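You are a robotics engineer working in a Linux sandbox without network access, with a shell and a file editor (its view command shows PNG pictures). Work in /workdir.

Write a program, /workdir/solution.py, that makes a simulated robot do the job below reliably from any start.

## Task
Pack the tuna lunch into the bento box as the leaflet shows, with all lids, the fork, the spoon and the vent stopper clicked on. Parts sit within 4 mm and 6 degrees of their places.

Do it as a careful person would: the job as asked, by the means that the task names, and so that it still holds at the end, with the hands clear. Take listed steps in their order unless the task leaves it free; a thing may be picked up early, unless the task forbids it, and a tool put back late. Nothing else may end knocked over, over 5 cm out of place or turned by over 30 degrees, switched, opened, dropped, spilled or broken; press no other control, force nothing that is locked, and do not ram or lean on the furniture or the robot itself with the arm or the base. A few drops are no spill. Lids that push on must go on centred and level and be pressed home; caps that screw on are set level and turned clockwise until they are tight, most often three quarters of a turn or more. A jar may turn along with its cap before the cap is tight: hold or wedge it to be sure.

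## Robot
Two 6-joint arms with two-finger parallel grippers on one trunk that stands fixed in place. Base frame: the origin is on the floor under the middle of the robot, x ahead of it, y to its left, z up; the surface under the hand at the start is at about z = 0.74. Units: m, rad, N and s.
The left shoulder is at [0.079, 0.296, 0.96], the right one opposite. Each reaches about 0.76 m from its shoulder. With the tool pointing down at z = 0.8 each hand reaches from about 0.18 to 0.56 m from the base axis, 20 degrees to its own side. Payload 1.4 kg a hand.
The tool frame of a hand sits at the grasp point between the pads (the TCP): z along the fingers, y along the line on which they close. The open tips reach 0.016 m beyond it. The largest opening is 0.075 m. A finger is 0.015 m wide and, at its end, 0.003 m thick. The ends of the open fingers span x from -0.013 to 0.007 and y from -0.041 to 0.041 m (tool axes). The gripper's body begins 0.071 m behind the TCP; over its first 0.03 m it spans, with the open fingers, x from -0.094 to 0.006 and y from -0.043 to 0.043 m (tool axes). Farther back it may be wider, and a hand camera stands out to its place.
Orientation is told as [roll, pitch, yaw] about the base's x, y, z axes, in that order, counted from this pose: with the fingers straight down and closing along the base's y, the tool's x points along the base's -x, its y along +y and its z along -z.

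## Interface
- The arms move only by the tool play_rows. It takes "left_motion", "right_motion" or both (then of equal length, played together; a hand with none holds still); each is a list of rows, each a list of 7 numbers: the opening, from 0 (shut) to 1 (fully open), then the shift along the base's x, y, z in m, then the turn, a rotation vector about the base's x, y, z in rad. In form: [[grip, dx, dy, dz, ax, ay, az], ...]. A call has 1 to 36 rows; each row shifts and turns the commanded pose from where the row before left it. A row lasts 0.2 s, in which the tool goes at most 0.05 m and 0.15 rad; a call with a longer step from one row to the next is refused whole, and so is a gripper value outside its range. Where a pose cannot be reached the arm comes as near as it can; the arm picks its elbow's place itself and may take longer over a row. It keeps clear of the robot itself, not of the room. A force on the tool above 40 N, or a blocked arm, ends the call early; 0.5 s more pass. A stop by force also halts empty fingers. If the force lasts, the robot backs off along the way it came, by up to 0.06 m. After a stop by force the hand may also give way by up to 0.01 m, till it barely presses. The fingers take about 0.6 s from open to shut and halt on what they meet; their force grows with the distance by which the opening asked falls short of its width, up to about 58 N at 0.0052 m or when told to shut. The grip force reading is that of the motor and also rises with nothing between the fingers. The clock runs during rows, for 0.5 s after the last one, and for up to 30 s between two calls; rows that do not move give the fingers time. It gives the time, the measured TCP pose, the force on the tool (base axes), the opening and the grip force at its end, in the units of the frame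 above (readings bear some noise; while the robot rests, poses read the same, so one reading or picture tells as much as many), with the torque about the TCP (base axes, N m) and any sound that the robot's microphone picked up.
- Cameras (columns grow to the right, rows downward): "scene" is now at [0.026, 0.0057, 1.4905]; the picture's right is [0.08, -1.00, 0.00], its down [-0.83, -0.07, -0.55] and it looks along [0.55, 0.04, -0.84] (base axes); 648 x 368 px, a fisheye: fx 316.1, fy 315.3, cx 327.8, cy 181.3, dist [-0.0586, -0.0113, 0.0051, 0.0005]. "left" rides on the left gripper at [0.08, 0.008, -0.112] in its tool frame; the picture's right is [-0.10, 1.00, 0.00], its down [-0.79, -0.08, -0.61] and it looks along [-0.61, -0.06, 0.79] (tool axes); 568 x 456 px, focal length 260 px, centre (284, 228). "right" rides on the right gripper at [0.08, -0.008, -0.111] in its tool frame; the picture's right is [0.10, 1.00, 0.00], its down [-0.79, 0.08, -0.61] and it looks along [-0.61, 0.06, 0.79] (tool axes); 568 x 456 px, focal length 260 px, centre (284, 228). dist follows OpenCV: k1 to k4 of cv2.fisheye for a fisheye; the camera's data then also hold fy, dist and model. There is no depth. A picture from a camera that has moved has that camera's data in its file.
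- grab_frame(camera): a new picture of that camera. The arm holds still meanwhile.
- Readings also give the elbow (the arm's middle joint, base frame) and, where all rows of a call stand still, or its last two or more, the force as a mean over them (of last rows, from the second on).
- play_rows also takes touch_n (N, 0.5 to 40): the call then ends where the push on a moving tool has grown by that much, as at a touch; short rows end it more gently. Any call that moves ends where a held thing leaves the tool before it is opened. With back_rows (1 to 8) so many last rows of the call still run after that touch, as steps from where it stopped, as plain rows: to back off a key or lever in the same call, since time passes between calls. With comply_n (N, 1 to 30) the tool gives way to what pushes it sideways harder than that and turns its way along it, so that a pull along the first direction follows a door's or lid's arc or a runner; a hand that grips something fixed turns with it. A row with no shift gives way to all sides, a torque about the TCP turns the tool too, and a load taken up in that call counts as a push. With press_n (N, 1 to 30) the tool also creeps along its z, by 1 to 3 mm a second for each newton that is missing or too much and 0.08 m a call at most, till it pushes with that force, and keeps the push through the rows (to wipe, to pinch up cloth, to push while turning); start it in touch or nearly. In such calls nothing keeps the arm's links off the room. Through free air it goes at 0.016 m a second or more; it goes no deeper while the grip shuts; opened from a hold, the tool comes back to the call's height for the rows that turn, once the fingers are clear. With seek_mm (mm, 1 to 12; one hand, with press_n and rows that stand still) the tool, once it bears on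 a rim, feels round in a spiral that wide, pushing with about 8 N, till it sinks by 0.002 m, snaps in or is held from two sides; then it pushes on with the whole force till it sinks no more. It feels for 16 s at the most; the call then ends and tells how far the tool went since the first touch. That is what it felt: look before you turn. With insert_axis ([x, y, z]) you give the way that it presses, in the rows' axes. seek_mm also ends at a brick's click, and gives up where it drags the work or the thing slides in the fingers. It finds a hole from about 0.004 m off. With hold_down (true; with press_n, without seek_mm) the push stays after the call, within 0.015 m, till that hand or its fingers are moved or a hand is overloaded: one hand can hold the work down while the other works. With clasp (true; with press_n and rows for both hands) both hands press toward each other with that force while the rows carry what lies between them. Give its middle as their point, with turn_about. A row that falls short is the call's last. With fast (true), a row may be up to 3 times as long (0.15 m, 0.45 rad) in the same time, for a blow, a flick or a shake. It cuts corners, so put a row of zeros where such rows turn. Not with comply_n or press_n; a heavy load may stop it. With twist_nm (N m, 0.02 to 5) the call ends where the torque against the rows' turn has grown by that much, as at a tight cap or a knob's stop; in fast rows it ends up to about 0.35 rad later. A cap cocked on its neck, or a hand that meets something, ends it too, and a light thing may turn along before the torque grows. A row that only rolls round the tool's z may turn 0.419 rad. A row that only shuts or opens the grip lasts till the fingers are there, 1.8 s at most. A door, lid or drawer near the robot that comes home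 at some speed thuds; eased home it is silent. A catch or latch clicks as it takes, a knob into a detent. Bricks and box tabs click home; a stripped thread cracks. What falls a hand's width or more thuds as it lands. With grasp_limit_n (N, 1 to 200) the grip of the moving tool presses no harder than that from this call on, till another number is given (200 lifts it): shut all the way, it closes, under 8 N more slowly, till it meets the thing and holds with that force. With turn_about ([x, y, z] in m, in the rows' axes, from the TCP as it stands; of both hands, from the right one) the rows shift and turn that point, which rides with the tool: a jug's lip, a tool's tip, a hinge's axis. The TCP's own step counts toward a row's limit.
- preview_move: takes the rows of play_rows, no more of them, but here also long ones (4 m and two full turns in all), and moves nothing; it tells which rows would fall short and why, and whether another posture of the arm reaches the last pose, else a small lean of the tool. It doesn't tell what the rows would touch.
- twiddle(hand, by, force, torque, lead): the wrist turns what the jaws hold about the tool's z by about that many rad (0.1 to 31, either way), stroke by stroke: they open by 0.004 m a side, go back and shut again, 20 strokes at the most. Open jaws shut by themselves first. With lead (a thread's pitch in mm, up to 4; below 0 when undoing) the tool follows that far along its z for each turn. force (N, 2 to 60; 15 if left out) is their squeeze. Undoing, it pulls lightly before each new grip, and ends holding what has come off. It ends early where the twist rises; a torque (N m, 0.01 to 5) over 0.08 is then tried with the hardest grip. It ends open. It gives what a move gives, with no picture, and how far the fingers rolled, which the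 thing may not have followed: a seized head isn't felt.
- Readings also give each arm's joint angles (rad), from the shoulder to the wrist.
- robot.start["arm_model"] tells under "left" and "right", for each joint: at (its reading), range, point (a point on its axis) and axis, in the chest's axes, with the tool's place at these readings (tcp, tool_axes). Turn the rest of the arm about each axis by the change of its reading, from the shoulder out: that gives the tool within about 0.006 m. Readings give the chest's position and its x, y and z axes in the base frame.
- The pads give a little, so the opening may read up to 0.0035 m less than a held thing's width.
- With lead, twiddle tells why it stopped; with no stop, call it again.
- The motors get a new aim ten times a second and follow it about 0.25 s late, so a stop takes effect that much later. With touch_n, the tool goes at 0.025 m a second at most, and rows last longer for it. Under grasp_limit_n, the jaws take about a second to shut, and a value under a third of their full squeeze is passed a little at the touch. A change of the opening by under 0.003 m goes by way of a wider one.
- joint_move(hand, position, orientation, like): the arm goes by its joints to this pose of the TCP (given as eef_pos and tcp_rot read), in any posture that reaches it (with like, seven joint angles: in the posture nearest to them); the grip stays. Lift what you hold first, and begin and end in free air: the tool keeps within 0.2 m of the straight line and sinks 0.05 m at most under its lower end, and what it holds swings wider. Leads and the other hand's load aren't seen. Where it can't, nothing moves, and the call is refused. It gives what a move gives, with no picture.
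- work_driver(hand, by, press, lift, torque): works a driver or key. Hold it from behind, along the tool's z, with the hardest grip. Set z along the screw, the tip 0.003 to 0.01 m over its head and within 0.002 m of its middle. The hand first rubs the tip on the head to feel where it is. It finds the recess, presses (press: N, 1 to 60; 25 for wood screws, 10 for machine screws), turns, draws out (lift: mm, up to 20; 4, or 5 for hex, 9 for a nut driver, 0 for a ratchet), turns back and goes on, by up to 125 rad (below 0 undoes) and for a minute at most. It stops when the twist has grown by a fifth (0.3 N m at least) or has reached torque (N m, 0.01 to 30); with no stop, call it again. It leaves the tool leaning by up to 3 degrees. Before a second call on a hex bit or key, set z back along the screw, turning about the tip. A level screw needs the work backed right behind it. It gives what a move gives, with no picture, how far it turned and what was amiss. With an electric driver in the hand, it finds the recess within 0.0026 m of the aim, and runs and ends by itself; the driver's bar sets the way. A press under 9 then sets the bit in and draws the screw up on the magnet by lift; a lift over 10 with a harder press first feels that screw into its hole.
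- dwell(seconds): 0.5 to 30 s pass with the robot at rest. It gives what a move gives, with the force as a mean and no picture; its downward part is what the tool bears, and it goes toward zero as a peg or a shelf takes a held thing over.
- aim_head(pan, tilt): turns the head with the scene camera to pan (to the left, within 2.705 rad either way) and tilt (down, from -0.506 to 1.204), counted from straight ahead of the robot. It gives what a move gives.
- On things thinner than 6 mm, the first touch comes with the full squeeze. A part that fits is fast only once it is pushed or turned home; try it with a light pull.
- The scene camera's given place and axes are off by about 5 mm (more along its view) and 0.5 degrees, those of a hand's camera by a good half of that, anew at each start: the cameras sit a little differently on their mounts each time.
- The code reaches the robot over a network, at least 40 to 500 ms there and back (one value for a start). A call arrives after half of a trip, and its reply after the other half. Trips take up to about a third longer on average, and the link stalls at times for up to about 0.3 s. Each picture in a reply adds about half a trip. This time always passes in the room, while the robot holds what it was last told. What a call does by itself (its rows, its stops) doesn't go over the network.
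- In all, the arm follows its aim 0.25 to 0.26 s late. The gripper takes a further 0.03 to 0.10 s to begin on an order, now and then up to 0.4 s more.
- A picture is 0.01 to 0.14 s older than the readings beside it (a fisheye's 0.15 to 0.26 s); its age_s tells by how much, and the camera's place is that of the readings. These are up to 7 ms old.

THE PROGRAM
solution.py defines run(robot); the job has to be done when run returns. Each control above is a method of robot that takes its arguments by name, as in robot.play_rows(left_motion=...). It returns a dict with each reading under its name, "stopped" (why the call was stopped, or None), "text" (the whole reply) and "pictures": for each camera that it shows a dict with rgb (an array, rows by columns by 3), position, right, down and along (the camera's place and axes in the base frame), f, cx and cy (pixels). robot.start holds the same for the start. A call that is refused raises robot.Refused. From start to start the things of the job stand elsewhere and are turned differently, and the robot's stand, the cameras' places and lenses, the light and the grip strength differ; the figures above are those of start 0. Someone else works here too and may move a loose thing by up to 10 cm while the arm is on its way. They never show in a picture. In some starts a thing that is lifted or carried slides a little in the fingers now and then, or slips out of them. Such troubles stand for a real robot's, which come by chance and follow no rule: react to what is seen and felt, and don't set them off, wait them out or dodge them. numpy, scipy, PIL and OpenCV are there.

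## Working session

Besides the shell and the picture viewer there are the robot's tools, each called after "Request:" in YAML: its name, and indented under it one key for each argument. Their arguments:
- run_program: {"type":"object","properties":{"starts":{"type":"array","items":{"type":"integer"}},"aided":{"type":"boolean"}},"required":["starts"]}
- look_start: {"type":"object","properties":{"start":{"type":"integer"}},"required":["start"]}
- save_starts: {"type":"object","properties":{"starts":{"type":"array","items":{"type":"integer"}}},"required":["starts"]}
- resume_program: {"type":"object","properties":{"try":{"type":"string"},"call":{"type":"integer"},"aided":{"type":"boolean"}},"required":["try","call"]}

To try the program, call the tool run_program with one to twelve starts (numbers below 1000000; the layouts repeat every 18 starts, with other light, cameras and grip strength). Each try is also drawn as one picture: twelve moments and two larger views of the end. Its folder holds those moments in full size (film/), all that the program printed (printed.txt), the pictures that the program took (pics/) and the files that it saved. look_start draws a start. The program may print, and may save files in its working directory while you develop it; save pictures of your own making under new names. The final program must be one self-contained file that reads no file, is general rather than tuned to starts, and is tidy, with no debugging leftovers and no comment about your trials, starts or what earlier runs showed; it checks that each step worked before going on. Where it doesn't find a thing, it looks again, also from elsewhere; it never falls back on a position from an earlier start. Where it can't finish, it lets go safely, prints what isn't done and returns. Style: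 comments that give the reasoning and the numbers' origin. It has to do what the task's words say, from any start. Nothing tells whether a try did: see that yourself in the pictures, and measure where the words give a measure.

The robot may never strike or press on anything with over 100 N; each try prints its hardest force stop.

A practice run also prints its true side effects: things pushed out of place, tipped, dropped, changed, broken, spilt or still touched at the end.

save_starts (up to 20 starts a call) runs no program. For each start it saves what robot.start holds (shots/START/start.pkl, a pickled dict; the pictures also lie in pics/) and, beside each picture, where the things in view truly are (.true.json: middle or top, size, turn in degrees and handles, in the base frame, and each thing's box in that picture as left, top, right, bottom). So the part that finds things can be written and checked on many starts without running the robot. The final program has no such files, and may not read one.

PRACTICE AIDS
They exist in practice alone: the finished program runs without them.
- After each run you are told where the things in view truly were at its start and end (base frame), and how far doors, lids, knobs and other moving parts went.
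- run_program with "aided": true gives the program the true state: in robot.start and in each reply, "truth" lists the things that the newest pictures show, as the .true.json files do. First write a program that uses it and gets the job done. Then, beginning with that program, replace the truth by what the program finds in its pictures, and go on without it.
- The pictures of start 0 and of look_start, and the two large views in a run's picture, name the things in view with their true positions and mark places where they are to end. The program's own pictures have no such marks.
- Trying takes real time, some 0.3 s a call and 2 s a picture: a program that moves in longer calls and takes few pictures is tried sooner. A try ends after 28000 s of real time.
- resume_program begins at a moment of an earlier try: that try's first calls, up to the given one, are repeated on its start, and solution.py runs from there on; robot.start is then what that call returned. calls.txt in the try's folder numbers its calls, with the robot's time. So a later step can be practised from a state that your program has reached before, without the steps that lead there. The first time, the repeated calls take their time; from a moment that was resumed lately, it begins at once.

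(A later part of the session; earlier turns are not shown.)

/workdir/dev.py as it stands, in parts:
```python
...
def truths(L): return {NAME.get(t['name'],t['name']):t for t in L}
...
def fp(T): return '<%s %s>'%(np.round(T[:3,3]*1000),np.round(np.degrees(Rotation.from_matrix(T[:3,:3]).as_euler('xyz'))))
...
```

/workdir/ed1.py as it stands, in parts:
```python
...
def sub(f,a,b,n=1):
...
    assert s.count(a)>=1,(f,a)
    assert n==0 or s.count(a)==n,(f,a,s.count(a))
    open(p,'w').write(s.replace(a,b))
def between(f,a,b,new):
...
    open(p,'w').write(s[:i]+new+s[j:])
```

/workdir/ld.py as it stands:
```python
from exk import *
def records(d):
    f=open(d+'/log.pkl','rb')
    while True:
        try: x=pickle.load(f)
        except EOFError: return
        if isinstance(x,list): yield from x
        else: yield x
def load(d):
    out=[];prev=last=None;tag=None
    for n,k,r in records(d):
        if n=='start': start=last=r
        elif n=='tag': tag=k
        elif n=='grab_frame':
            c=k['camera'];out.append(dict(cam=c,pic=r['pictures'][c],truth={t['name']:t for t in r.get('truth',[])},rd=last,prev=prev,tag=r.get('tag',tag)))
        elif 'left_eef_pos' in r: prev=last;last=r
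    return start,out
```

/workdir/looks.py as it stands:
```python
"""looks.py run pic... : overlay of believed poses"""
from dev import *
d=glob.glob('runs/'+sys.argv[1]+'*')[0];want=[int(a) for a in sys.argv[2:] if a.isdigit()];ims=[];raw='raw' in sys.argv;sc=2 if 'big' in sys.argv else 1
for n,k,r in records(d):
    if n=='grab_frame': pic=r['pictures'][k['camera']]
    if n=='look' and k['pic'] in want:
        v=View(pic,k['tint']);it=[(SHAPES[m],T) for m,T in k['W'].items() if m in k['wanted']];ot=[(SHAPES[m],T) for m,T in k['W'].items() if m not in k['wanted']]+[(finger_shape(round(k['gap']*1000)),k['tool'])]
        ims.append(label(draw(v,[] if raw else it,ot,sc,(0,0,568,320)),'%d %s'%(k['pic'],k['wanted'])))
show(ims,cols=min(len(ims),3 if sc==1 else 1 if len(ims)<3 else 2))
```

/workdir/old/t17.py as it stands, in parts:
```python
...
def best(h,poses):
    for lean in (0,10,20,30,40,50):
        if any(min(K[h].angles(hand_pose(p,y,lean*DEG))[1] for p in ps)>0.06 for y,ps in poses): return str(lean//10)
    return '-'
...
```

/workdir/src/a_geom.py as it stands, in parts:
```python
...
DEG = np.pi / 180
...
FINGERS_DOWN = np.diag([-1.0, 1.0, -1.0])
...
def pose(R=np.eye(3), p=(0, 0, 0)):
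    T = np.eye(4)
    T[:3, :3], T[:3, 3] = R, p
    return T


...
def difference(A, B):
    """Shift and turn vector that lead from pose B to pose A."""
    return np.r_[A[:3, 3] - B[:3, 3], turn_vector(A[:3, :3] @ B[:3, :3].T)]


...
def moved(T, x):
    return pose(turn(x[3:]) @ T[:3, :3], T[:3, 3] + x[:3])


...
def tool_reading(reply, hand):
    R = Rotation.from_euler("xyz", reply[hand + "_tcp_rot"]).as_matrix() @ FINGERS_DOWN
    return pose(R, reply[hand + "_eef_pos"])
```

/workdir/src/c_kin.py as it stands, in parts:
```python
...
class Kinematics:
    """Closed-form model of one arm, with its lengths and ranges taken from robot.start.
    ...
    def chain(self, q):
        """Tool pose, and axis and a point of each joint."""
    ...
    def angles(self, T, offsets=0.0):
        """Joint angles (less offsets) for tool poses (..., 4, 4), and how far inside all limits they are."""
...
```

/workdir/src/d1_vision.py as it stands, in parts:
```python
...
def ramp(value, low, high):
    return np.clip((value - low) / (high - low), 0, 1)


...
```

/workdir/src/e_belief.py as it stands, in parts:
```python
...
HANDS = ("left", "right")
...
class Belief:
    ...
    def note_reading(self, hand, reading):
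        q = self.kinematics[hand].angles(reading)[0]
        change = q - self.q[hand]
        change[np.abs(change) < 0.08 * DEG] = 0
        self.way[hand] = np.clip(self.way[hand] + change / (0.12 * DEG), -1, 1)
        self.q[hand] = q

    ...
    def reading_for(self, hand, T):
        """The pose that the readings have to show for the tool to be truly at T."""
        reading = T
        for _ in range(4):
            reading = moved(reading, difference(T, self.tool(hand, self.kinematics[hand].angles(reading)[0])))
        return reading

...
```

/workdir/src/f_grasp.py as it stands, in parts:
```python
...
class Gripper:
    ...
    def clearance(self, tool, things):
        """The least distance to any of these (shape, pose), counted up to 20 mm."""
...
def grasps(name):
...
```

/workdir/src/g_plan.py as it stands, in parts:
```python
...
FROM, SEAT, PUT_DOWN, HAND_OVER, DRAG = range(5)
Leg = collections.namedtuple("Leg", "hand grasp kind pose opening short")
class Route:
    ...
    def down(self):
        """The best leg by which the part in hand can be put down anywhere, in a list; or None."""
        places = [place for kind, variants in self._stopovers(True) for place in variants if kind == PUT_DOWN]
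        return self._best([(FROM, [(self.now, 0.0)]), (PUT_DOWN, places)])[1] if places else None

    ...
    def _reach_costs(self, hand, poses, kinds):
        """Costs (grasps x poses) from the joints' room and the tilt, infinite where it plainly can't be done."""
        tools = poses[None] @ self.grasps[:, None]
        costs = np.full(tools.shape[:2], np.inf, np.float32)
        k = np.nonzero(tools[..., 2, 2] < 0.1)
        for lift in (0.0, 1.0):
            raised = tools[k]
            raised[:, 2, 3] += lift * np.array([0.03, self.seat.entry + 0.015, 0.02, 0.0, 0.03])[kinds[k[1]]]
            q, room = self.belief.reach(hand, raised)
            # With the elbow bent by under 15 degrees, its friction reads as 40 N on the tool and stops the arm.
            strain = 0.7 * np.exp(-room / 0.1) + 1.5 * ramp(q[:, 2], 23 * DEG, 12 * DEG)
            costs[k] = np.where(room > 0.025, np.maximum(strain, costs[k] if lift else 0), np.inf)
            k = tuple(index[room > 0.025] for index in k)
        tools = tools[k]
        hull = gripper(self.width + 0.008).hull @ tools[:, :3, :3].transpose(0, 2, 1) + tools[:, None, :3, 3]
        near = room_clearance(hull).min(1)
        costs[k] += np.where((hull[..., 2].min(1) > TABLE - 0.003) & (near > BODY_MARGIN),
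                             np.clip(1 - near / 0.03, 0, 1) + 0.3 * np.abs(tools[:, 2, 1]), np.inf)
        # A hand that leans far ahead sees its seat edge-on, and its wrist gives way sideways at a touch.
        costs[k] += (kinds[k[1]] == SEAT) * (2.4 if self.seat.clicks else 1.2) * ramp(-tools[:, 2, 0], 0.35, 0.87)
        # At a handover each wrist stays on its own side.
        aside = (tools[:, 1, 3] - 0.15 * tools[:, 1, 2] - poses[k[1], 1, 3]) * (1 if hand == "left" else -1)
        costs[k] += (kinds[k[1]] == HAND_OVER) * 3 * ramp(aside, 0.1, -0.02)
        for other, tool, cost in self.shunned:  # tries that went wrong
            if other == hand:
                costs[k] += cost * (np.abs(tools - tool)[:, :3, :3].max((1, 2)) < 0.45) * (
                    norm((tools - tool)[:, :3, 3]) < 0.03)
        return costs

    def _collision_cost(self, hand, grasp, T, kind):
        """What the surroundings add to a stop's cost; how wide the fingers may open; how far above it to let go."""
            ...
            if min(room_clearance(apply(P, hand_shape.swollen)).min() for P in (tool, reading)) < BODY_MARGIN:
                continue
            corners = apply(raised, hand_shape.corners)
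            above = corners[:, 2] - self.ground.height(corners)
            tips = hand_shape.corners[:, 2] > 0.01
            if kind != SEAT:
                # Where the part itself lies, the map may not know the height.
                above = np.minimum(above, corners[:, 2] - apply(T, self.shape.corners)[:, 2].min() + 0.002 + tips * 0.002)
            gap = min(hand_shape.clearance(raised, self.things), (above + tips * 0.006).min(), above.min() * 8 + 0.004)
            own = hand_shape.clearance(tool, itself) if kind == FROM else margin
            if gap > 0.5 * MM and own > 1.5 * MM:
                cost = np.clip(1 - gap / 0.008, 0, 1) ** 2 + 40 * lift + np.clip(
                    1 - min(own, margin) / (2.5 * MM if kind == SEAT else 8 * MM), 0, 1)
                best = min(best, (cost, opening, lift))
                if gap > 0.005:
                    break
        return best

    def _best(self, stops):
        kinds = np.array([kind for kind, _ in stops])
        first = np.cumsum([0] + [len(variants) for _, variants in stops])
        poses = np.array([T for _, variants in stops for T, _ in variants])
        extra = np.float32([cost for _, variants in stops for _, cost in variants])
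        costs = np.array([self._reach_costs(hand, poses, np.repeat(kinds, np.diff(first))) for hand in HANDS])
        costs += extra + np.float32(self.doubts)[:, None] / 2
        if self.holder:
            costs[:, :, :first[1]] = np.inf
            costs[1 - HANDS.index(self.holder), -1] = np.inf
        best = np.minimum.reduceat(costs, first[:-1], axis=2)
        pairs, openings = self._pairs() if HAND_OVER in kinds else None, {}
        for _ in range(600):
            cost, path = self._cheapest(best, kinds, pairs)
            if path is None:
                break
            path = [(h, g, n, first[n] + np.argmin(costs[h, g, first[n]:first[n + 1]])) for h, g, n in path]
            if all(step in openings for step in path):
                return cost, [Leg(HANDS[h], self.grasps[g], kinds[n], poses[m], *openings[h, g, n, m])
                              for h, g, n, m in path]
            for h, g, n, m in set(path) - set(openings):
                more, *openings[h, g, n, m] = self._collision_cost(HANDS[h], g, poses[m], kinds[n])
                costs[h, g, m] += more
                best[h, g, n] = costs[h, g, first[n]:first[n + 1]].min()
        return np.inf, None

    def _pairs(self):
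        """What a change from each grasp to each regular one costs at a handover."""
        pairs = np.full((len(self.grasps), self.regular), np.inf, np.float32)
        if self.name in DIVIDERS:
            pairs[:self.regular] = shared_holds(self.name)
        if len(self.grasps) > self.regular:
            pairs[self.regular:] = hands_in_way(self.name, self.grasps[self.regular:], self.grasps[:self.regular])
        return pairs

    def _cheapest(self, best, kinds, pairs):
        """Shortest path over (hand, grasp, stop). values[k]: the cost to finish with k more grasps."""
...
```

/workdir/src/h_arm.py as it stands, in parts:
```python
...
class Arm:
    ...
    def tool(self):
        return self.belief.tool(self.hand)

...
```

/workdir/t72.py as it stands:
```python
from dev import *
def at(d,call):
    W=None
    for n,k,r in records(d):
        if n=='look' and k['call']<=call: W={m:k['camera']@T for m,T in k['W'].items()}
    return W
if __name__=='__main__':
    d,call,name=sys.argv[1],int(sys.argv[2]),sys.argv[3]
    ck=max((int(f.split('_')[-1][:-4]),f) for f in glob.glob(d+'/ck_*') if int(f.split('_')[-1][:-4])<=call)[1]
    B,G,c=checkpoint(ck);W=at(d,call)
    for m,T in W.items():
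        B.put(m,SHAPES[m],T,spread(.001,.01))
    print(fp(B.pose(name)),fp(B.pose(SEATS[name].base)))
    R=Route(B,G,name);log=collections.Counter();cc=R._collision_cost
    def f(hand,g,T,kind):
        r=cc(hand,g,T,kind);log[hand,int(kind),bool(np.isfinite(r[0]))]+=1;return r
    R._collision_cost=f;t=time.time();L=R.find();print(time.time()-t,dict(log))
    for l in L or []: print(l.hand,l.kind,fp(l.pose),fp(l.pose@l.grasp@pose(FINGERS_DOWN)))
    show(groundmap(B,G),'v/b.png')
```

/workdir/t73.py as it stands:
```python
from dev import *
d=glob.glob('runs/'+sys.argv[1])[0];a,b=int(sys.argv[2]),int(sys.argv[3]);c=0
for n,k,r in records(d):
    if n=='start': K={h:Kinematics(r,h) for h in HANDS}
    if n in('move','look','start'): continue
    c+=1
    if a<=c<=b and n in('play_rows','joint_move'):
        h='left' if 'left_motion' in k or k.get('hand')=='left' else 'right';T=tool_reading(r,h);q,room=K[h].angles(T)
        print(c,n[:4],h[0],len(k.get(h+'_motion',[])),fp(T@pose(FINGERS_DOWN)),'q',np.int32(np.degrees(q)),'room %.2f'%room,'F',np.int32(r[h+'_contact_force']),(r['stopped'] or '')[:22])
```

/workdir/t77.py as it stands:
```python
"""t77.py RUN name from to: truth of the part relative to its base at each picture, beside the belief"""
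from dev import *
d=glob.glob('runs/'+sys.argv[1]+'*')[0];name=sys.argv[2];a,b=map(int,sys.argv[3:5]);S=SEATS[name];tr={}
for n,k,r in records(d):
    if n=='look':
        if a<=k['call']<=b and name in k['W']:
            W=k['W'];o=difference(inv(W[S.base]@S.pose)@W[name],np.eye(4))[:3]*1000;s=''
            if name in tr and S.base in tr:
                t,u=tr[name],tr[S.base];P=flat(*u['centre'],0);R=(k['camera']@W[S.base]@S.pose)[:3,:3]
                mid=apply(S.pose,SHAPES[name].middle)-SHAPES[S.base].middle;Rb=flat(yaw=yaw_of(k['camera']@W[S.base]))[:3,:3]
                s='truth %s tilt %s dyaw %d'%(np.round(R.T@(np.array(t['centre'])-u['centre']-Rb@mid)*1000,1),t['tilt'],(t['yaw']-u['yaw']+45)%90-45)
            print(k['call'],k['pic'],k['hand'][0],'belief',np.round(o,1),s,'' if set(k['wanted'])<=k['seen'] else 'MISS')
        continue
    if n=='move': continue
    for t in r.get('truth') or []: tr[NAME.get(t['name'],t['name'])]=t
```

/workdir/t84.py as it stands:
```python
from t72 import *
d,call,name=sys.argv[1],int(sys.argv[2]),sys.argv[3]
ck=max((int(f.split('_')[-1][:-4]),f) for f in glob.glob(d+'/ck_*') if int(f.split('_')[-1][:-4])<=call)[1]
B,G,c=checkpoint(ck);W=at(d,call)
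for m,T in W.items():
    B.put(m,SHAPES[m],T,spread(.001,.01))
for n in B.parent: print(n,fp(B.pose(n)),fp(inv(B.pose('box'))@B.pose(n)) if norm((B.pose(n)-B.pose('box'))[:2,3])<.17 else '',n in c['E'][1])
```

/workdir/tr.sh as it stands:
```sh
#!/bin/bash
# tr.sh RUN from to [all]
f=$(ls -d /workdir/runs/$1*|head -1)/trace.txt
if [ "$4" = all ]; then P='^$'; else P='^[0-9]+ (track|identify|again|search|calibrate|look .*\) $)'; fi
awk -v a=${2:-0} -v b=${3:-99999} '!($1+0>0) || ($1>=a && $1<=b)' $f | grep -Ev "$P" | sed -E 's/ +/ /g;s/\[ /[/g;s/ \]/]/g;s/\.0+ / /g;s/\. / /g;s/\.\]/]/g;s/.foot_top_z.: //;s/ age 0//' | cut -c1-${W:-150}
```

View /workdir/v/a.png

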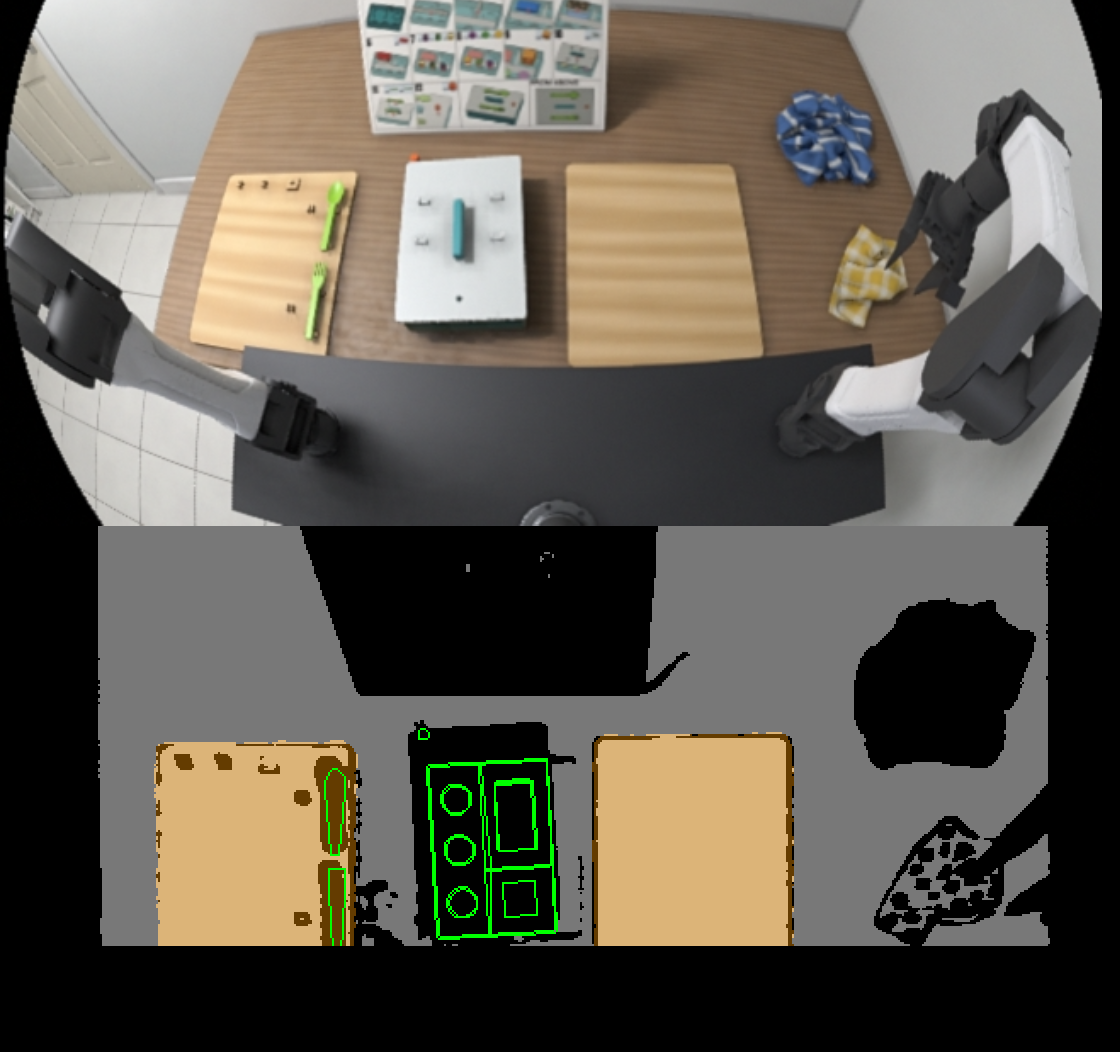

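```bash
cd /workdir && export OMP_NUM_THREADS=1 OPENBLAS_NUM_THREADS=1; cp -r src src_019; cat ed1.py; cat > e9.py <<'E'
from ed1 import *
# planner: keep the best way so far
between('g_plan',"        for _ in range(600):","    def _pairs(self):",'''        found = np.inf, None
        for tries in range(600):
            cost, path = self._cheapest(best, kinds, pairs)
            if found[0] <= cost + 0.005 * tries:  # the longer it takes, the less it has to be the very best way
                break
            path = [(h, g, n, first[n] + np.argmin(costs[h, g, first[n]:first[n + 1]])) for h, g, n in path]
            for h, g, n, m in set(path) - set(openings):
                more, *openings[h, g, n, m] = self._collision_cost(HANDS[h], g, poses[m], kinds[n])
                costs[h, g, m] += more
                best[h, g, n], cost = costs[h, g, first[n]:first[n + 1]].min(), cost + more
            if cost < found[0]:
                found = cost, [Leg(HANDS[h], self.grasps[g], kinds[n], poses[m], *openings[h, g, n, m]) for h, g, n, m in path]
        return found

''')
sub('g_plan',"""            gap = min(hand_shape.clearance(raised, self.things), (above + tips * 0.006).min(), above.min() * 8 + 0.004)
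""","""            # The fingertips may seem to be up to 3 mm too low, as they feel their way down.
            gap = min(hand_shape.clearance(raised, self.things), (above + tips * 0.006).min(), above.min() * 3 + 0.0095)
""")
sub('g_plan',"""np.clip(1 - gap / 0.008, 0, 1) ** 2 + 40 * lift + np.clip(""","""np.clip(1 - gap / 0.008, 0, 1) ** 2 + 40 * lift + ramp(above.min(), 0.0005, -0.003) + np.clip(""")
sub('g_plan',"""            strain = 0.7 * np.exp(-room / 0.1) + 1.5 * ramp(q[:, 2], 23 * DEG, 12 * DEG)
""","""            strain = 0.7 * np.exp(-room / 0.1) + 1.5 * ramp(q[:, 2], 23 * DEG, 12 * DEG)
            strain += (kinds[k[1]] == SEAT) * 2 * ramp(q[:, 2], 29 * DEG, 17 * DEG)  # 15 mm to spare, should the box shift
""")
sub('e_belief',"""            reading = moved(reading, difference(T, self.tool(hand, self.kinematics[hand].angles(reading)[0])))
""","""            q = self.kinematics[hand].angles(reading)[0]
            reading = moved(self.kinematics[hand].chain(q)[0], difference(T, self.tool(hand, q)))
""")
E
python e9.py && echo ok; sed -n 1,45p src/a_geom.py | grep -A3 "def ramp"; python t86.py runs/019_start68 478 spoon;python t86.py runs/019_start56 721 spoon left; python t86.py runs/019_start63 722 spoon; python t86.py runs/019_start73 700 spoon; W=200 ./tr.sh 019_start62 109 122 all | grep -v "track\|File\|^ "|head -14; python t86.py runs/019_start62 119 "ice pack"
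```

```text
import re
def sub(f,a,b,n=1):
    p='/workdir/src/'+f.removesuffix('.py')+'.py';s=open(p).read()
    assert s.count(a)>=1,(f,a)
    assert n==0 or s.count(a)==n,(f,a,s.count(a))
    open(p,'w').write(s.replace(a,b))
def between(f,a,b,new):
    p='/workdir/src/'+f.removesuffix('.py')+'.py';s=open(p).read();i=s.index(a);j=s.index(b,i) if b else len(s)
    open(p,'w').write(s[:i]+new+s[j:])
ok
<[420. 377. 759.] [-0. -0. -1.]> <[365. 141. 795.] [   0.   -0. -177.]>
1.2120282649993896 {('left', 1, True): 11, ('left', 2, True): 131, ('left', 0, True): 3, ('right', 2, True): 1, ('right', 1, True): 1} 576 stops
left 0 <[420. 377. 759.] [-0. -0. -1.]> <[399. 378. 775.] [-0. -0. -1.]>
left 2 <[325. 535. 750.] [  0.   0. 135.]> <[340. 520. 766.] [  0.   0. 135.]>
left 2 <[325. 535. 750.] [  0.   0. 135.]> <[340. 520. 766.] [  0.   0. -45.]>
left 1 <[369.  86. 810.] [   0.   -0. -177.]> <[390.  88. 826.] [-0.  0.  3.]>
<[557. 284. 754.] [-0.  0. -2.]> <[535. 100. 794.] [ -0.  -0. -88.]>
1.8321049213409424 {('left', 2, True): 202, ('left', 1, False): 3, ('left', 1, True): 5, ('left', 2, False): 24} 576 stops
left 2 <[505. 445. 750.] [  0.   0. -60.]> <[492. 466. 765.] [  0. -10. -60.]>
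left 2 <[505. 445. 750.] [  0.   0. -60.]> <[496. 461. 768.] [ -0.  30. 120.]>
left 1 <[590. 102. 809.] [ -0.  -0. -88.]> <[590. 120. 828.] [ 0. 30. 92.]>
<[544. 304. 739.] [-1.  0.  2.]> <[483. 167. 794.] [  0.   0. -94.]>
13.760950088500977 {('left', 1, True): 84, ('left', 0, False): 504, ('left', 2, True): 142, ('left', 1, False): 3, ('left', 2, False): 10} 576 stops
<[541. 410. 756.] [ 0. -1.  9.]> <[516. 202. 795.] [   0.    0. -101.]>
0.5561740398406982 {('left', 1, True): 5, ('left', 0, True): 5} 576 stops
left 0 <[541. 410. 756.] [ 0. -1.  9.]> <[518. 406. 773.] [  0. -11.   9.]>
left 1 <[570. 192. 810.] [   0.    0. -101.]> <[574. 214. 826.] [   0.  -10. -101.]>
0 DROP {'fork', 'mayonnaise pot lid', 'mayonnaise pot', 'onion pot', 'lid'}
0 ===== long divider sim 0 real 0 cpu 1
109 look left pic 31 (short divider) 
109 seated short divider False True True [-0.3 0.7 0.1 0.1 0.1 -0.6]
109 truth short divider [28.7 36.8 30] yaw -91 {'tilt': 0, [0.744, 0.796]} box (0.439 0.055 0.771) 173.000
109 ===== ice pack sim 229 real 375 cpu 37
112 identify ice pack ((pack 13 0.590 60.200))
112 identify crackers ((kers 1 0.720 81.000))
112 look right pic 32 (ice pack) 
114 search scene lid 0.721 <[374.1 472.3 745] [0 0 -2]>
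114 search scene tub lid 0.852 <[432.6 -402.5 745] [0 0 114]>
114 search scene mayonnaise pot lid 0.850 <[318.1 -347 745] [0 0 6]>
114 search scene celery pot lid 0.734 <[433.1 -265.8 745] [0 0 6]>
114 search scene onion pot lid 0.861 <[240.5 -45.1 745] [0 0 0]>
<[ 528. -140.  746.] [13. -0. 89.]> <[441.  56. 740.] [  0.  -0. 172.]>
0.9878396987915039 {('right', 0, True): 14, ('right', 1, False): 9, ('right', 1, True): 11, ('right', 0, False): 9, ('right', 2, False): 4, ('right', 2, True): 6, ('left', 2, True): 4, ('left', 1, True): 4} 165 stops
right 0 <[ 528. -140.  746.] [13. -0. 89.]> <[ 533. -148.  768.] [ 17. -39.  79.]>
right 1 <[484.  13. 744.] [-0.  0. -8.]> <[476.  14. 767.] [ -0. -40.  -8.]>
```

```bash
cd /workdir && export OMP_NUM_THREADS=1 OPENBLAS_NUM_THREADS=1; sed -i 's/^awk -v a=${2:-0} -v b=${3:-99999} .*$f | grep/awk -v a=${2:-0} -v b=${3:-99999} '"'"'($1+0>0 || a==0) \&\& $1+0>=a \&\& $1+0<=b'"'"' $f | grep/' tr.sh; python t85.py runs/019_start73 700 spoon 1 20 | sort -t' ' -k1,1 | cut -c1-150| awk 'NR%2==1'; for a in "64 418 celery pot lid" "66 160 ice pack" "71 578 lid" "62 133 ice pack"; do set -- $a; s=$1; c=$2; shift; shift; echo == $a;  W=200 ./tr.sh 019_start$s $((c-12)) $c all | grep "truth\|identify $*" | tail -3; python t86.py runs/019_start$s $c "$*"; done
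```

```text
<[570. 192. 810.] [   0.    0. -101.]>
l <[572. 204. 827.] [   0.    0. -101.]> room 0.085 body 339.8 337.6 near 5.5 lid ground 71.0 own 20.0 cost 3.8+0.1
l <[573. 206. 826.] [   0.  -10. -101.]> room 0.100 body 342.3 341.2 near 4.0 lid ground 69.5 own 20.0 cost 3.4+0.2
l <[573. 208. 828.] [   0.  -20. -101.]> room 0.088 body 345.2 345.1 near 5.5 lid ground 71.0 own 20.0 cost 3.8+0.1
l <[574. 210. 826.] [ -0. -10.  79.]> room 0.100 body 354.0 354.4 near 4.0 lid ground 69.5 own 20.0 cost 3.4+0.2
l <[574. 212. 827.] [   0.    0. -101.]> room 0.093 body 341.4 339.5 near 5.5 lid ground 71.0 own 20.0 cost 3.5+0.1
l <[574. 214. 826.] [   0.  -10. -101.]> room 0.100 body 343.9 343.1 near 4.0 lid ground 69.5 own 20.0 cost 3.4+0.2
l <[575. 216. 828.] [   0.  -20. -101.]> room 0.081 body 346.8 347.0 near 5.5 lid ground 71.0 own 20.0 cost 4.0+0.1
l <[575. 219. 828.] [   0.   10. -101.]> room 0.077 body 339.7 338.1 near 5.5 lid ground 71.0 own 20.0 cost 3.9+0.1
l <[576. 221. 827.] [   0.    0. -101.]> room 0.098 body 343.1 341.4 near 5.5 lid ground 71.0 own 20.0 cost 3.4+0.1
l <[576. 223. 828.] [   0.  -10. -101.]> room 0.096 body 345.6 345.0 near 5.5 lid ground 71.0 own 20.0 cost 3.5+0.1
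right 0 reachable
== 64 418 celery pot lid
411 truth celery pot lid [78.4 -152.5 5] yaw 128 {'tilt': 180, [0.74, 0.75]} box (0.345 0.045 0.771) -76.000
413 identify celery pot lid (( lid 158 0.500 46.500) ( lid 3 0.730 45.000) ( lid 132 0.480 44.000) ( lid 47 0.570 38.400) ( lid 140 0.410 32.900))
415 identify celery pot lid (( lid 156 0.510 97.000) ( lid 4 0.760 89.600) ( lid 134 0.480 85.700) ( lid 44 0.560 78.100))
<[208. -66. 753.] [159.  12.   5.]> <[290.  34. 745.] [  1.   1. 104.]>
0.9096035957336426 {('left', 2, True): 2, ('right', 3, True): 16, ('left', 3, True): 11, ('right', 0, False): 19, ('left', 0, False): 16, ('right', 2, True): 2, ('left', 2, False): 3} 24 stops
== 66 160 ice pack
153 truth ice pack [-48.6 35.2 12] yaw 1 {'tilt': 0, [0.744, 0.76]} box (0.331 0.220 0.771) 89.000
155 identify ice pack ((pack 1 0.690 60.600) (pack 57 0.390 29.600) (pack 61 0.450 28.600) (pack 166 0.490 25.900) (pack 118 0.450 21.500))
<[289. 173. 741.] [-0.  0. 90.]> <[325. 221. 740.] [ 0.  0. 90.]>
19.126429319381714 {('left', 1, True): 80, ('left', 0, False): 542, ('left', 1, False): 80, ('right', 0, False): 166, ('right', 1, True): 34, ('right', 1, False): 18, ('left', 2, True): 35, ('right', 2, True): 6, ('left', 2, False): 3} 283 stops
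== 71 578 lid
571 truth lid [-49.3 131.2 56] yaw 4 {'tilt': 25, [0.74, 0.851]} box (0.423 0.151 0.771) -91.000
575 identify lid ((lid 25 0.560 141.600) (lid 25 0.440 79.300) (lid 158 0.390 29.700) (lid 158 0.390 29.700) (lid 80 0.140 2.000))
<[544. 195. 779.] [-25.  -1. -87.]> <[419. 149. 740.] [ -0.  -0. -91.]>
1.3451175689697266 {('left', 2, True): 21, ('left', 1, True): 4, ('left', 0, False): 40, ('left', 2, False): 17, ('left', 0, True): 1, ('right', 0, False): 4, ('right', 2, False): 4, ('left', 1, False): 1} 18 stops
== 62 133 ice pack
124 identify ice pack ((pack 13 0.580 58.300))
<[ 528. -140.  745.] [14. -0. 89.]> <[441.  56. 740.] [  0.  -0. 172.]>
0.8698503971099854 {('right', 0, True): 11, ('right', 1, False): 9, ('right', 1, True): 8, ('right', 0, False): 9, ('right', 2, False): 4, ('right', 2, True): 5, ('left', 2, True): 3, ('left', 1, True): 3} 166 stops
right 0 <[ 528. -140.  745.] [14. -0. 89.]> <[ 533. -148.  768.] [ 18. -39.  78.]>
right 1 <[484.  13. 744.] [-0.  0. -8.]> <[476.  14. 767.] [ -0. -40.  -7.]>
```

```bash
cd /workdir && export OMP_NUM_THREADS=1 OPENBLAS_NUM_THREADS=1; W=200 ./tr.sh 019_start71 191 250 | grep -v "look\|cost" | head -22; python t73.py 019_start71 196 208; python t77.py 019_start71 "tub lid" 191 215; echo; W=200 ./tr.sh 019_start73 299 356 | grep -v "look\|cost"| head -24
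```

```text
191 seated tub False True True [-1 0.3 1.5 -0.4 1.1 -0]
191 truth tub [-49 37 36] yaw -180 {'tilt': 0, [0.76, 0.792]} box (0.424 0.151 0.771) -90.000
191 ===== tub lid sim 681 real 921 cpu 137
196 route tub lid ((right 0 10 [351 -343 763] 75 0) (right 2 10 [253 140 759] 75 0) (left 2 0 [253 130 758] 75 0) (left 1 0 [458 199 804] 64 0))
202 TROUBLE tub lid the fingers met something
202 route tub lid ((right 0 40 [345 -344 761] 67 0) (right 2 40 [253 134 758] 75 0) (left 2 0 [253 130 758] 75 0) (left 1 0 [458 199 804] 64 0))
207 TROUBLE tub lid the fingers met something
207 route tub lid ((right 0 40 [345 -343 761] 67 0) (right 2 40 [253 134 758] 75 0) (left 2 0 [253 130 758] 75 0) (left 1 0 [458 199 804] 64 0))
213 TROUBLE tub lid the fingers met something
213 route tub lid ((right 0 40 [345 -343 761] 67 0) (right 2 40 [253 134 758] 75 0) (left 2 0 [253 130 758] 75 0) (left 1 0 [458 199 804] 64 0))
219 TROUBLE tub lid the fingers met something
219 route tub lid ((right 0 40 [345 -343 761] 67 0) (right 2 40 [253 134 758] 75 0) (left 2 0 [253 130 758] 75 0) (left 1 0 [458 199 804] 64 0))
227 TROUBLE tub lid the fingers met something
227 route tub lid ((right 0 40 [345 -343 761] 67 0) (right 2 40 [253 134 758] 75 0) (left 2 0 [253 130 758] 75 0) (left 1 0 [458 199 804] 64 0))
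233 TROUBLE tub lid the fingers met something
233 route tub lid ((right 4 10 [317 -365 759] 75 0) (right 2 10 [253 128 759] 75 0) (left 2 0 [253 130 758] 75 0) (left 1 0 [458 198 804] 64 0))
233 touch_top tub lid right <[334.8 -348.4 769.2] [180 0 150]>
240 dragged [-21.2 -21.2 -0] [3.4 1.8 2.8]
245 route tub lid ((right 0 0 [319 -356 762] 75 0) (right 2 0 [253 118 758] 75 0) (left 2 0 [253 130 758] 75 0) (left 1 0 [458 199 804] 64 0))
197 play r 18 <[ 358. -343.  788.] [ -0. -13.   3.]> q [ -7  20 114  33   2 -10] room 0.82 F [0 0 1] 
199 play r 3 <[ 356. -342.  781.] [ -0. -13.   3.]> q [ -7  21 114  31   2 -10] room 0.81 F [0 1 0] 
200 play r 3 <[ 357. -342.  775.] [ -0. -13.   3.]> q [ -7  22 115  30   2 -10] room 0.80 F [1 0 1] 
201 play r 3 <[ 357. -342.  768.] [ -0. -13.   3.]> q [ -7  23 115  28   2 -10] room 0.79 F [0 0 4] 
202 play r 2 <[ 357. -342.  768.] [ -0. -13.   3.]> q [ -7  23 115  28   2 -10] room 0.79 F [-1  0  5] 
203 play r 24 <[ 349. -342.  790.] [ -1. -43.   4.]> q [-12   6 146 -14  10 -12] room 0.26 F [0 0 1] 
205 play r 3 <[ 348. -343.  784.] [ -1. -43.   4.]> q [-12   8 146 -17   9 -12] room 0.25 F [ 2 -2  0] 
206 play r 2 <[ 348. -343.  780.] [ -1. -43.   4.]> q [-12  10 147 -18   9 -12] room 0.25 F [0 0 2] 
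207 play r 3 <[ 350. -343.  774.] [ -1. -44.   4.]> q [-12  13 147 -23  10 -12] room 0.23 F [-2  0  7] 
208 play r 19 <[ 350. -343.  792.] [ -1. -43.   4.]> q [-12   6 146 -15   9 -12] room 0.25 F [0 0 1] 
191 47 l belief [ 536.3 -114.2  -31.3] truth [ 541.9 -107.1  -35. ] tilt 0 dyaw 2 
194 48 r belief [ 544.6 -111.4  -32. ] truth [ 541.9 -107.3  -35.1] tilt 0 dyaw 2 
198 50 r belief [ 544.8 -111.5  -32.6] truth [ 541.9 -107.2  -35.2] tilt 0 dyaw 2 
204 51 r belief [ 544.5 -111.3  -32.8] truth [ 541.9 -107.   -35.2] tilt 0 dyaw 2 
209 52 r belief [ 544.5 -111.3  -32.9] truth [ 542.  -106.9  -35.2] tilt 0 dyaw 2 
215 53 r belief [ 544.5 -111.3  -32.9] truth [ 542.  -106.9  -35.2] tilt 0 dyaw 2 

299 TROUBLE tub it slipped out of the fingers
299 fell from <[429.5 56.2 835.8] [-0.2 -0.2 -125.1]>
299 ===== fallen tub sim 530 real 870 cpu 72
302 truth tub [167.7 -79.4 45] yaw 0 {'tilt': 44, [0.739, 0.831]} box (0.508 0.184 0.771) -98.000
304 route tub ((left 0 20 [406 32 797] 72 0) (left 1 20 [546 244 789] 59 0))
313 TROUBLE tub the fingers met something
313 route tub ((left 0 20 [405 33 798] 72 0) (left 1 20 [546 245 789] 59 0))
315 route tub ((left 0 20 [398 31 799] 72 0) (left 1 20 [546 245 789] 59 0))
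320 TROUBLE tub the fingers met something
320 route tub ((left 0 20 [398 31 799] 72 0) (left 1 20 [546 245 789] 59 0))
325 TROUBLE tub the fingers met something
325 route tub ((left 0 50 [398 32 806] 72 0) (left 1 50 [547 250 793] 59 0))
333 at grasp [-0.3 -1.1 -0.7 -0.2 -0.2 -0.3]
334 gap tub 0.054 <[20.7 -0.1 27.5] [179.8 -50.2 179.8]>
334 route tub ((left 1 50 [546 248 794] 59 0))
336 watcher <[516.7 133 898.2] [-179.5 50.2 -112.4]>
338 aimed [-5.9 14.5 49.1 4.1 3.7 -0.4]
341 aimed [-2.6 10 23.4 2.3 0.9 -0]
347 creep [-0.3 -0.6 6.8 -0.1 -0 0]
348 probe 6 [-0 -2.8 2.9 -0.6 -0.2 -0.1] [-5.8 -1.7 -2.1]
350 down -1 [0.7 -4.5 1 -0.9 -0.3 -0.1] [3.1 -0.1 0.5]
352 reply left left hand out of reach, approached as far as the arm can: row 1 (row 1: the arm can't take that pose from this posture; short by 0 m and 0.087 rad)
356 seated tub False True True [-0.8 1.5 -0.1 -0.5 0.4 -0.7]
356 truth tub [-48.9 37.7 36] yaw 0 {'tilt': 0, [0.76, 0.792]} box (0.520 0.189 0.771) -102.000
```

```bash
cd /workdir && export OMP_NUM_THREADS=1 OPENBLAS_NUM_THREADS=1; python looks.py 019_start71 48 50 51; python - <<'E'
from dev import *
for n,k,r in records('runs/019_start71'):
    if n=='start':
        for m,t in truths(r['truth']).items(): print(m,np.int32(np.array(t['centre'])*1000),t.get('yaw'),t.get('tilt'),end='; ')
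        break
E
python t84.py runs/019_start71 198 x | grep -i "tub lid\|pot"; python t73.py 019_start73 345 356
```

```text
box [425 150 771] -90.0 0; long divider [403 390 776] -2.0 0; short divider [549 528 776] -92.0 3; ice pack [566  86 748] 99.0 0; tub [445 -90 766] -90.0 0; crackers [ 458 -336  762] 173.0 0; mayonnaise pot [ 406 -239  770] -121.0 0; celery pot [ 286 -237  770] 118.0 0; onion pot [ 557 -277  770] -129.0 0; tub lid [ 348 -340  745] -178.0 0; mayonnaise pot lid [ 534 -201  755] -19.0 0; celery pot lid [ 273 -112  755] 25.0 0; onion pot lid [248 -16 752] -113.0 19; lid [397 576 767] -66.0 0; fork [325 345 762] -2.0 0; spoon [475 338 762] -2.0 0; tub lid <[ 341. -344.  744.] [-0.  0.  2.]>  False
mayonnaise pot lid <[ 528. -199.  745.] [-0.  0.  2.]>  False
celery pot lid <[ 267. -113.  750.] [-0.  0.  0.]>  True
onion pot lid <[242. -11. 745.] [0. 0. 0.]>  False
mayonnaise pot <[ 401. -242.  750.] [-0. -0.  4.]>  False
celery pot <[ 280. -240.  750.] [ 0. -0.  4.]>  False
onion pot <[ 562. -278.  745.] [-0.  0.  2.]>  False
345 play l 2 <[554. 239. 806.] [   6.  -50. -102.]> q [  4  68  30  92 -49 109] room 0.15 F [-4 -2 -2] 
346 play l 2 <[556. 240. 806.] [   6.  -50. -103.]> q [  4  68  29  92 -49 109] room 0.15 F [-5 -2 -3] 
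347 play l 2 <[553. 239. 803.] [   5.  -50. -102.]> q [  4  68  30  92 -49 109] room 0.15 F [-5 -1 -2] 
348 play l 3 <[551. 239. 799.] [   4.  -51. -102.]> q [  4  69  30  92 -49 109] room 0.14 F [-5 -1 -2] 
349 play l 2 <[551. 238. 798.] [   4.  -51. -101.]> q [  4  69  30  92 -49 109] room 0.14 F [-1  0 -1] 
350 play l 2 <[549. 239. 797.] [   4.  -51. -101.]> q [  4  69  30  92 -49 109] room 0.14 F [3 0 0] 
351 play l 3 <[548. 239. 797.] [   4.  -51. -101.]> q [  4  69  31  92 -49 110] room 0.14 F [-6 -2 -2] 
352 play l 2 <[550. 239. 796.] [   5.  -51. -102.]> q [  4  69  30  92 -49 109] room 0.14 F [2 0 0] 
353 join l 0 <[561. 239. 802.] [   8.  -50. -105.]> q [  4  70  28  92 -50 110] room 0.14 F [10  1 -3] 
354 play l 6 <[603. 242. 852.] [  24.  -46. -116.]> q [  4  68  20  89 -50 110] room 0.08 F [-12  -6  -5] 
```

View /workdir/v/a.png

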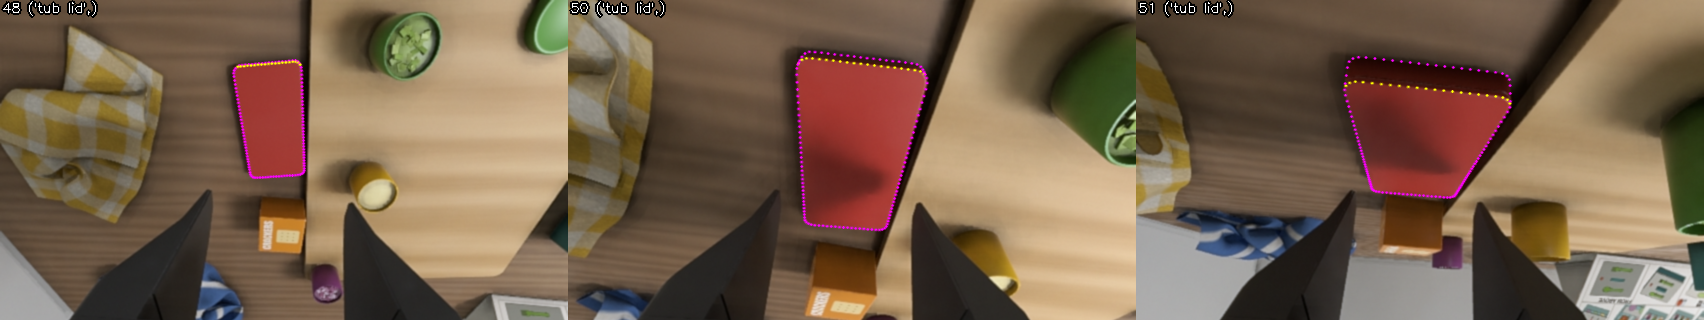

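```bash
cd /workdir && export OMP_NUM_THREADS=1 OPENBLAS_NUM_THREADS=1; grep -n "def trace_move" -A4 devtail.py; cat > t87.py <<'E'
from dev import *
d=glob.glob('runs/'+sys.argv[1])[0];a,b=int(sys.argv[2]),int(sys.argv[3]);c=0;C={}
for n,k,r in records(d):
    if n=='start': K={h:Kinematics(r,h) for h in HANDS};C={h:tool_reading(r,h) for h in HANDS}
    if n=='move' and a<=c<=b: print('   move',{x:np.round(np.degrees(v),1) if isinstance(v,np.ndarray) else v for x,v in k.items()})
    if n in('move','look','start'): continue
    c+=1
    if n=='joint_move': h=k['hand'];C[h]=pose(Rotation.from_euler('xyz',k['orientation']).as_matrix()@FINGERS_DOWN.T,k['position'])
    if n=='play_rows':
        h='left' if 'left_motion' in k else 'right'
        for row in k[h+'_motion']: C[h]=moved(C[h],np.array(row[1:]))
    if a<=c<=b and n in('play_rows','joint_move'):
        T=tool_reading(r,h);print(c,n[:4],'cmd',fp(C[h]@pose(FINGERS_DOWN)),np.int32(np.degrees(K[h].angles(C[h])[0])),'read',fp(T@pose(FINGERS_DOWN)),np.int32(np.degrees(K[h].angles(T)[0])))
E
python t87.py 019_start73 704 708 | cut -c1-260; python t87.py 019_start73 351 354| cut -c1-260
```

```text
21:def trace_move(arm,q,free,push): pickle.dump(('move',dict(call=_S['calls'],hand=arm.hand,q=q,got=arm.belief.q[arm.hand],cmd=arm.kinematics.angles(arm.command)[0],way=arm.way,free=free,push=push,bias=arm.bias,held=arm.held),{}),_L)
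22-def trace_reply(arm,r):
23-    x=[l for l in r['text'].split('\n') if l and not l.startswith(('left_','right_','chest','head','time','left joints allow','right joints allow','truth','stops so far'))]
24-    if x: trace('reply',arm.hand,' / '.join(x)[:150].replace('the force on the tool changed by as much as was asked; the commanded pose now lies on the row\'s line, as far along as the tool got','touch'))
25-def trace_look(eyes,view,hand,wanted,seen):
704 play cmd <[528. 399. 772.] [  1. -15.   8.]> [11 52 62 50  0  3] read <[529. 398. 774.] [  1. -15.   8.]> [11 52 62 50  0  3]
705 play cmd <[582. 198. 852.] [   4.   -9. -102.]> [-12  67  14  93  -9  88] read <[582. 198. 850.] [   5.   -9. -102.]> [-12  65  19  90  -9  88]
   move {'call': 705, 'hand': 'left', 'q': array([-12.9,  66.7,  14.7,  93.7,  -9. ,  87.9]), 'got': array([-12.9,  65.2,  19.3,  90.3,  -9.2,  88.1]), 'cmd': array([-12.9,  67.2,  14.9,  93.2,  -9.2,  88.1]), 'way': array([ 57.3,  57.3,  45. , -57.3, -57.3,  
707 play cmd <[592. 197. 851.] [   6.   -9. -102.]> [-12  72   4  97  -8  88] read <[621. 189. 857.] [  14.   -9. -103.]> [-12  68  12  85  -8  88]
   move {'call': 707, 'hand': 'left', 'q': array([-12.8,  75.1,   0. , 100.8,  -8.9,  88.2]), 'got': array([-13. ,  68.7,  12.3,  85.3,  -9. ,  88. ]), 'cmd': array([-12.8,  72.7,   4.3,  97.1,  -8.8,  88.3]), 'way': array([ 33. ,  57.3, -57.3,  57.3,  16. ,  
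708 play cmd <[591. 196. 846.] [   5.   -9. -102.]> [-12  73   4  97  -8  88] read <[615. 189. 845.] [  12.   -9. -103.]> [-13  68  15  84  -8  88]
   move {'call': 708, 'hand': 'left', 'q': array([-13. ,  75.6,   0. , 100.2,  -8.8,  88.2]), 'got': array([-13.1,  68.4,  15.3,  84.2,  -8.9,  88.1]), 'cmd': array([-13. ,  73.2,   4.3,  97.1,  -8.6,  88.3]), 'way': array([ 30.7,  57.3, -57.3,  57.3,  55.8,  
351 play cmd <[535. 238. 804.] [ -3. -52. -95.]> [  4  69  29  98 -50 109] read <[548. 239. 797.] [   4.  -51. -101.]> [  4  69  31  92 -49 110]
   move {'call': 351, 'hand': 'left', 'q': array([  4.7,  69.5,  30.6,  92.7, -49.7, 109.9]), 'got': array([  4.7,  69.3,  31.1,  92.6, -49.9, 110. ]), 'cmd': array([  4.8,  69.9,  29.1,  98.2, -50.3, 109.8]), 'way': array([-15.7,  57.3,  57.3, -57.3,  57.3, -
352 play cmd <[535. 238. 804.] [ -3. -52. -95.]> [  4  69  29  98 -50 109] read <[550. 239. 796.] [   5.  -51. -102.]> [  4  69  30  92 -49 109]
353 join cmd <[538. 237. 806.] [ -2. -52. -96.]> [  4  69  28  97 -50 109] read <[561. 239. 802.] [   8.  -50. -105.]> [  4  70  28  92 -50 110]
354 play cmd <[561. 239. 853.] [   8.  -51. -104.]> [  4  68  20 101 -50 109] read <[603. 242. 852.] [  24.  -46. -116.]> [  4  68  20  89 -50 110]
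   move {'call': 354, 'hand': 'left', 'q': array([  4.6,  68.3,  22.6,  99.4, -50. , 110.1]), 'got': array([  4.7,  68.1,  20.8,  89.8, -50.4, 110. ]), 'cmd': array([  4.7,  68.2,  20.7, 101.5, -50.6, 109.9]), 'way': array([-17. , -57.3, -57.3,  57.3,  56.9, -
```

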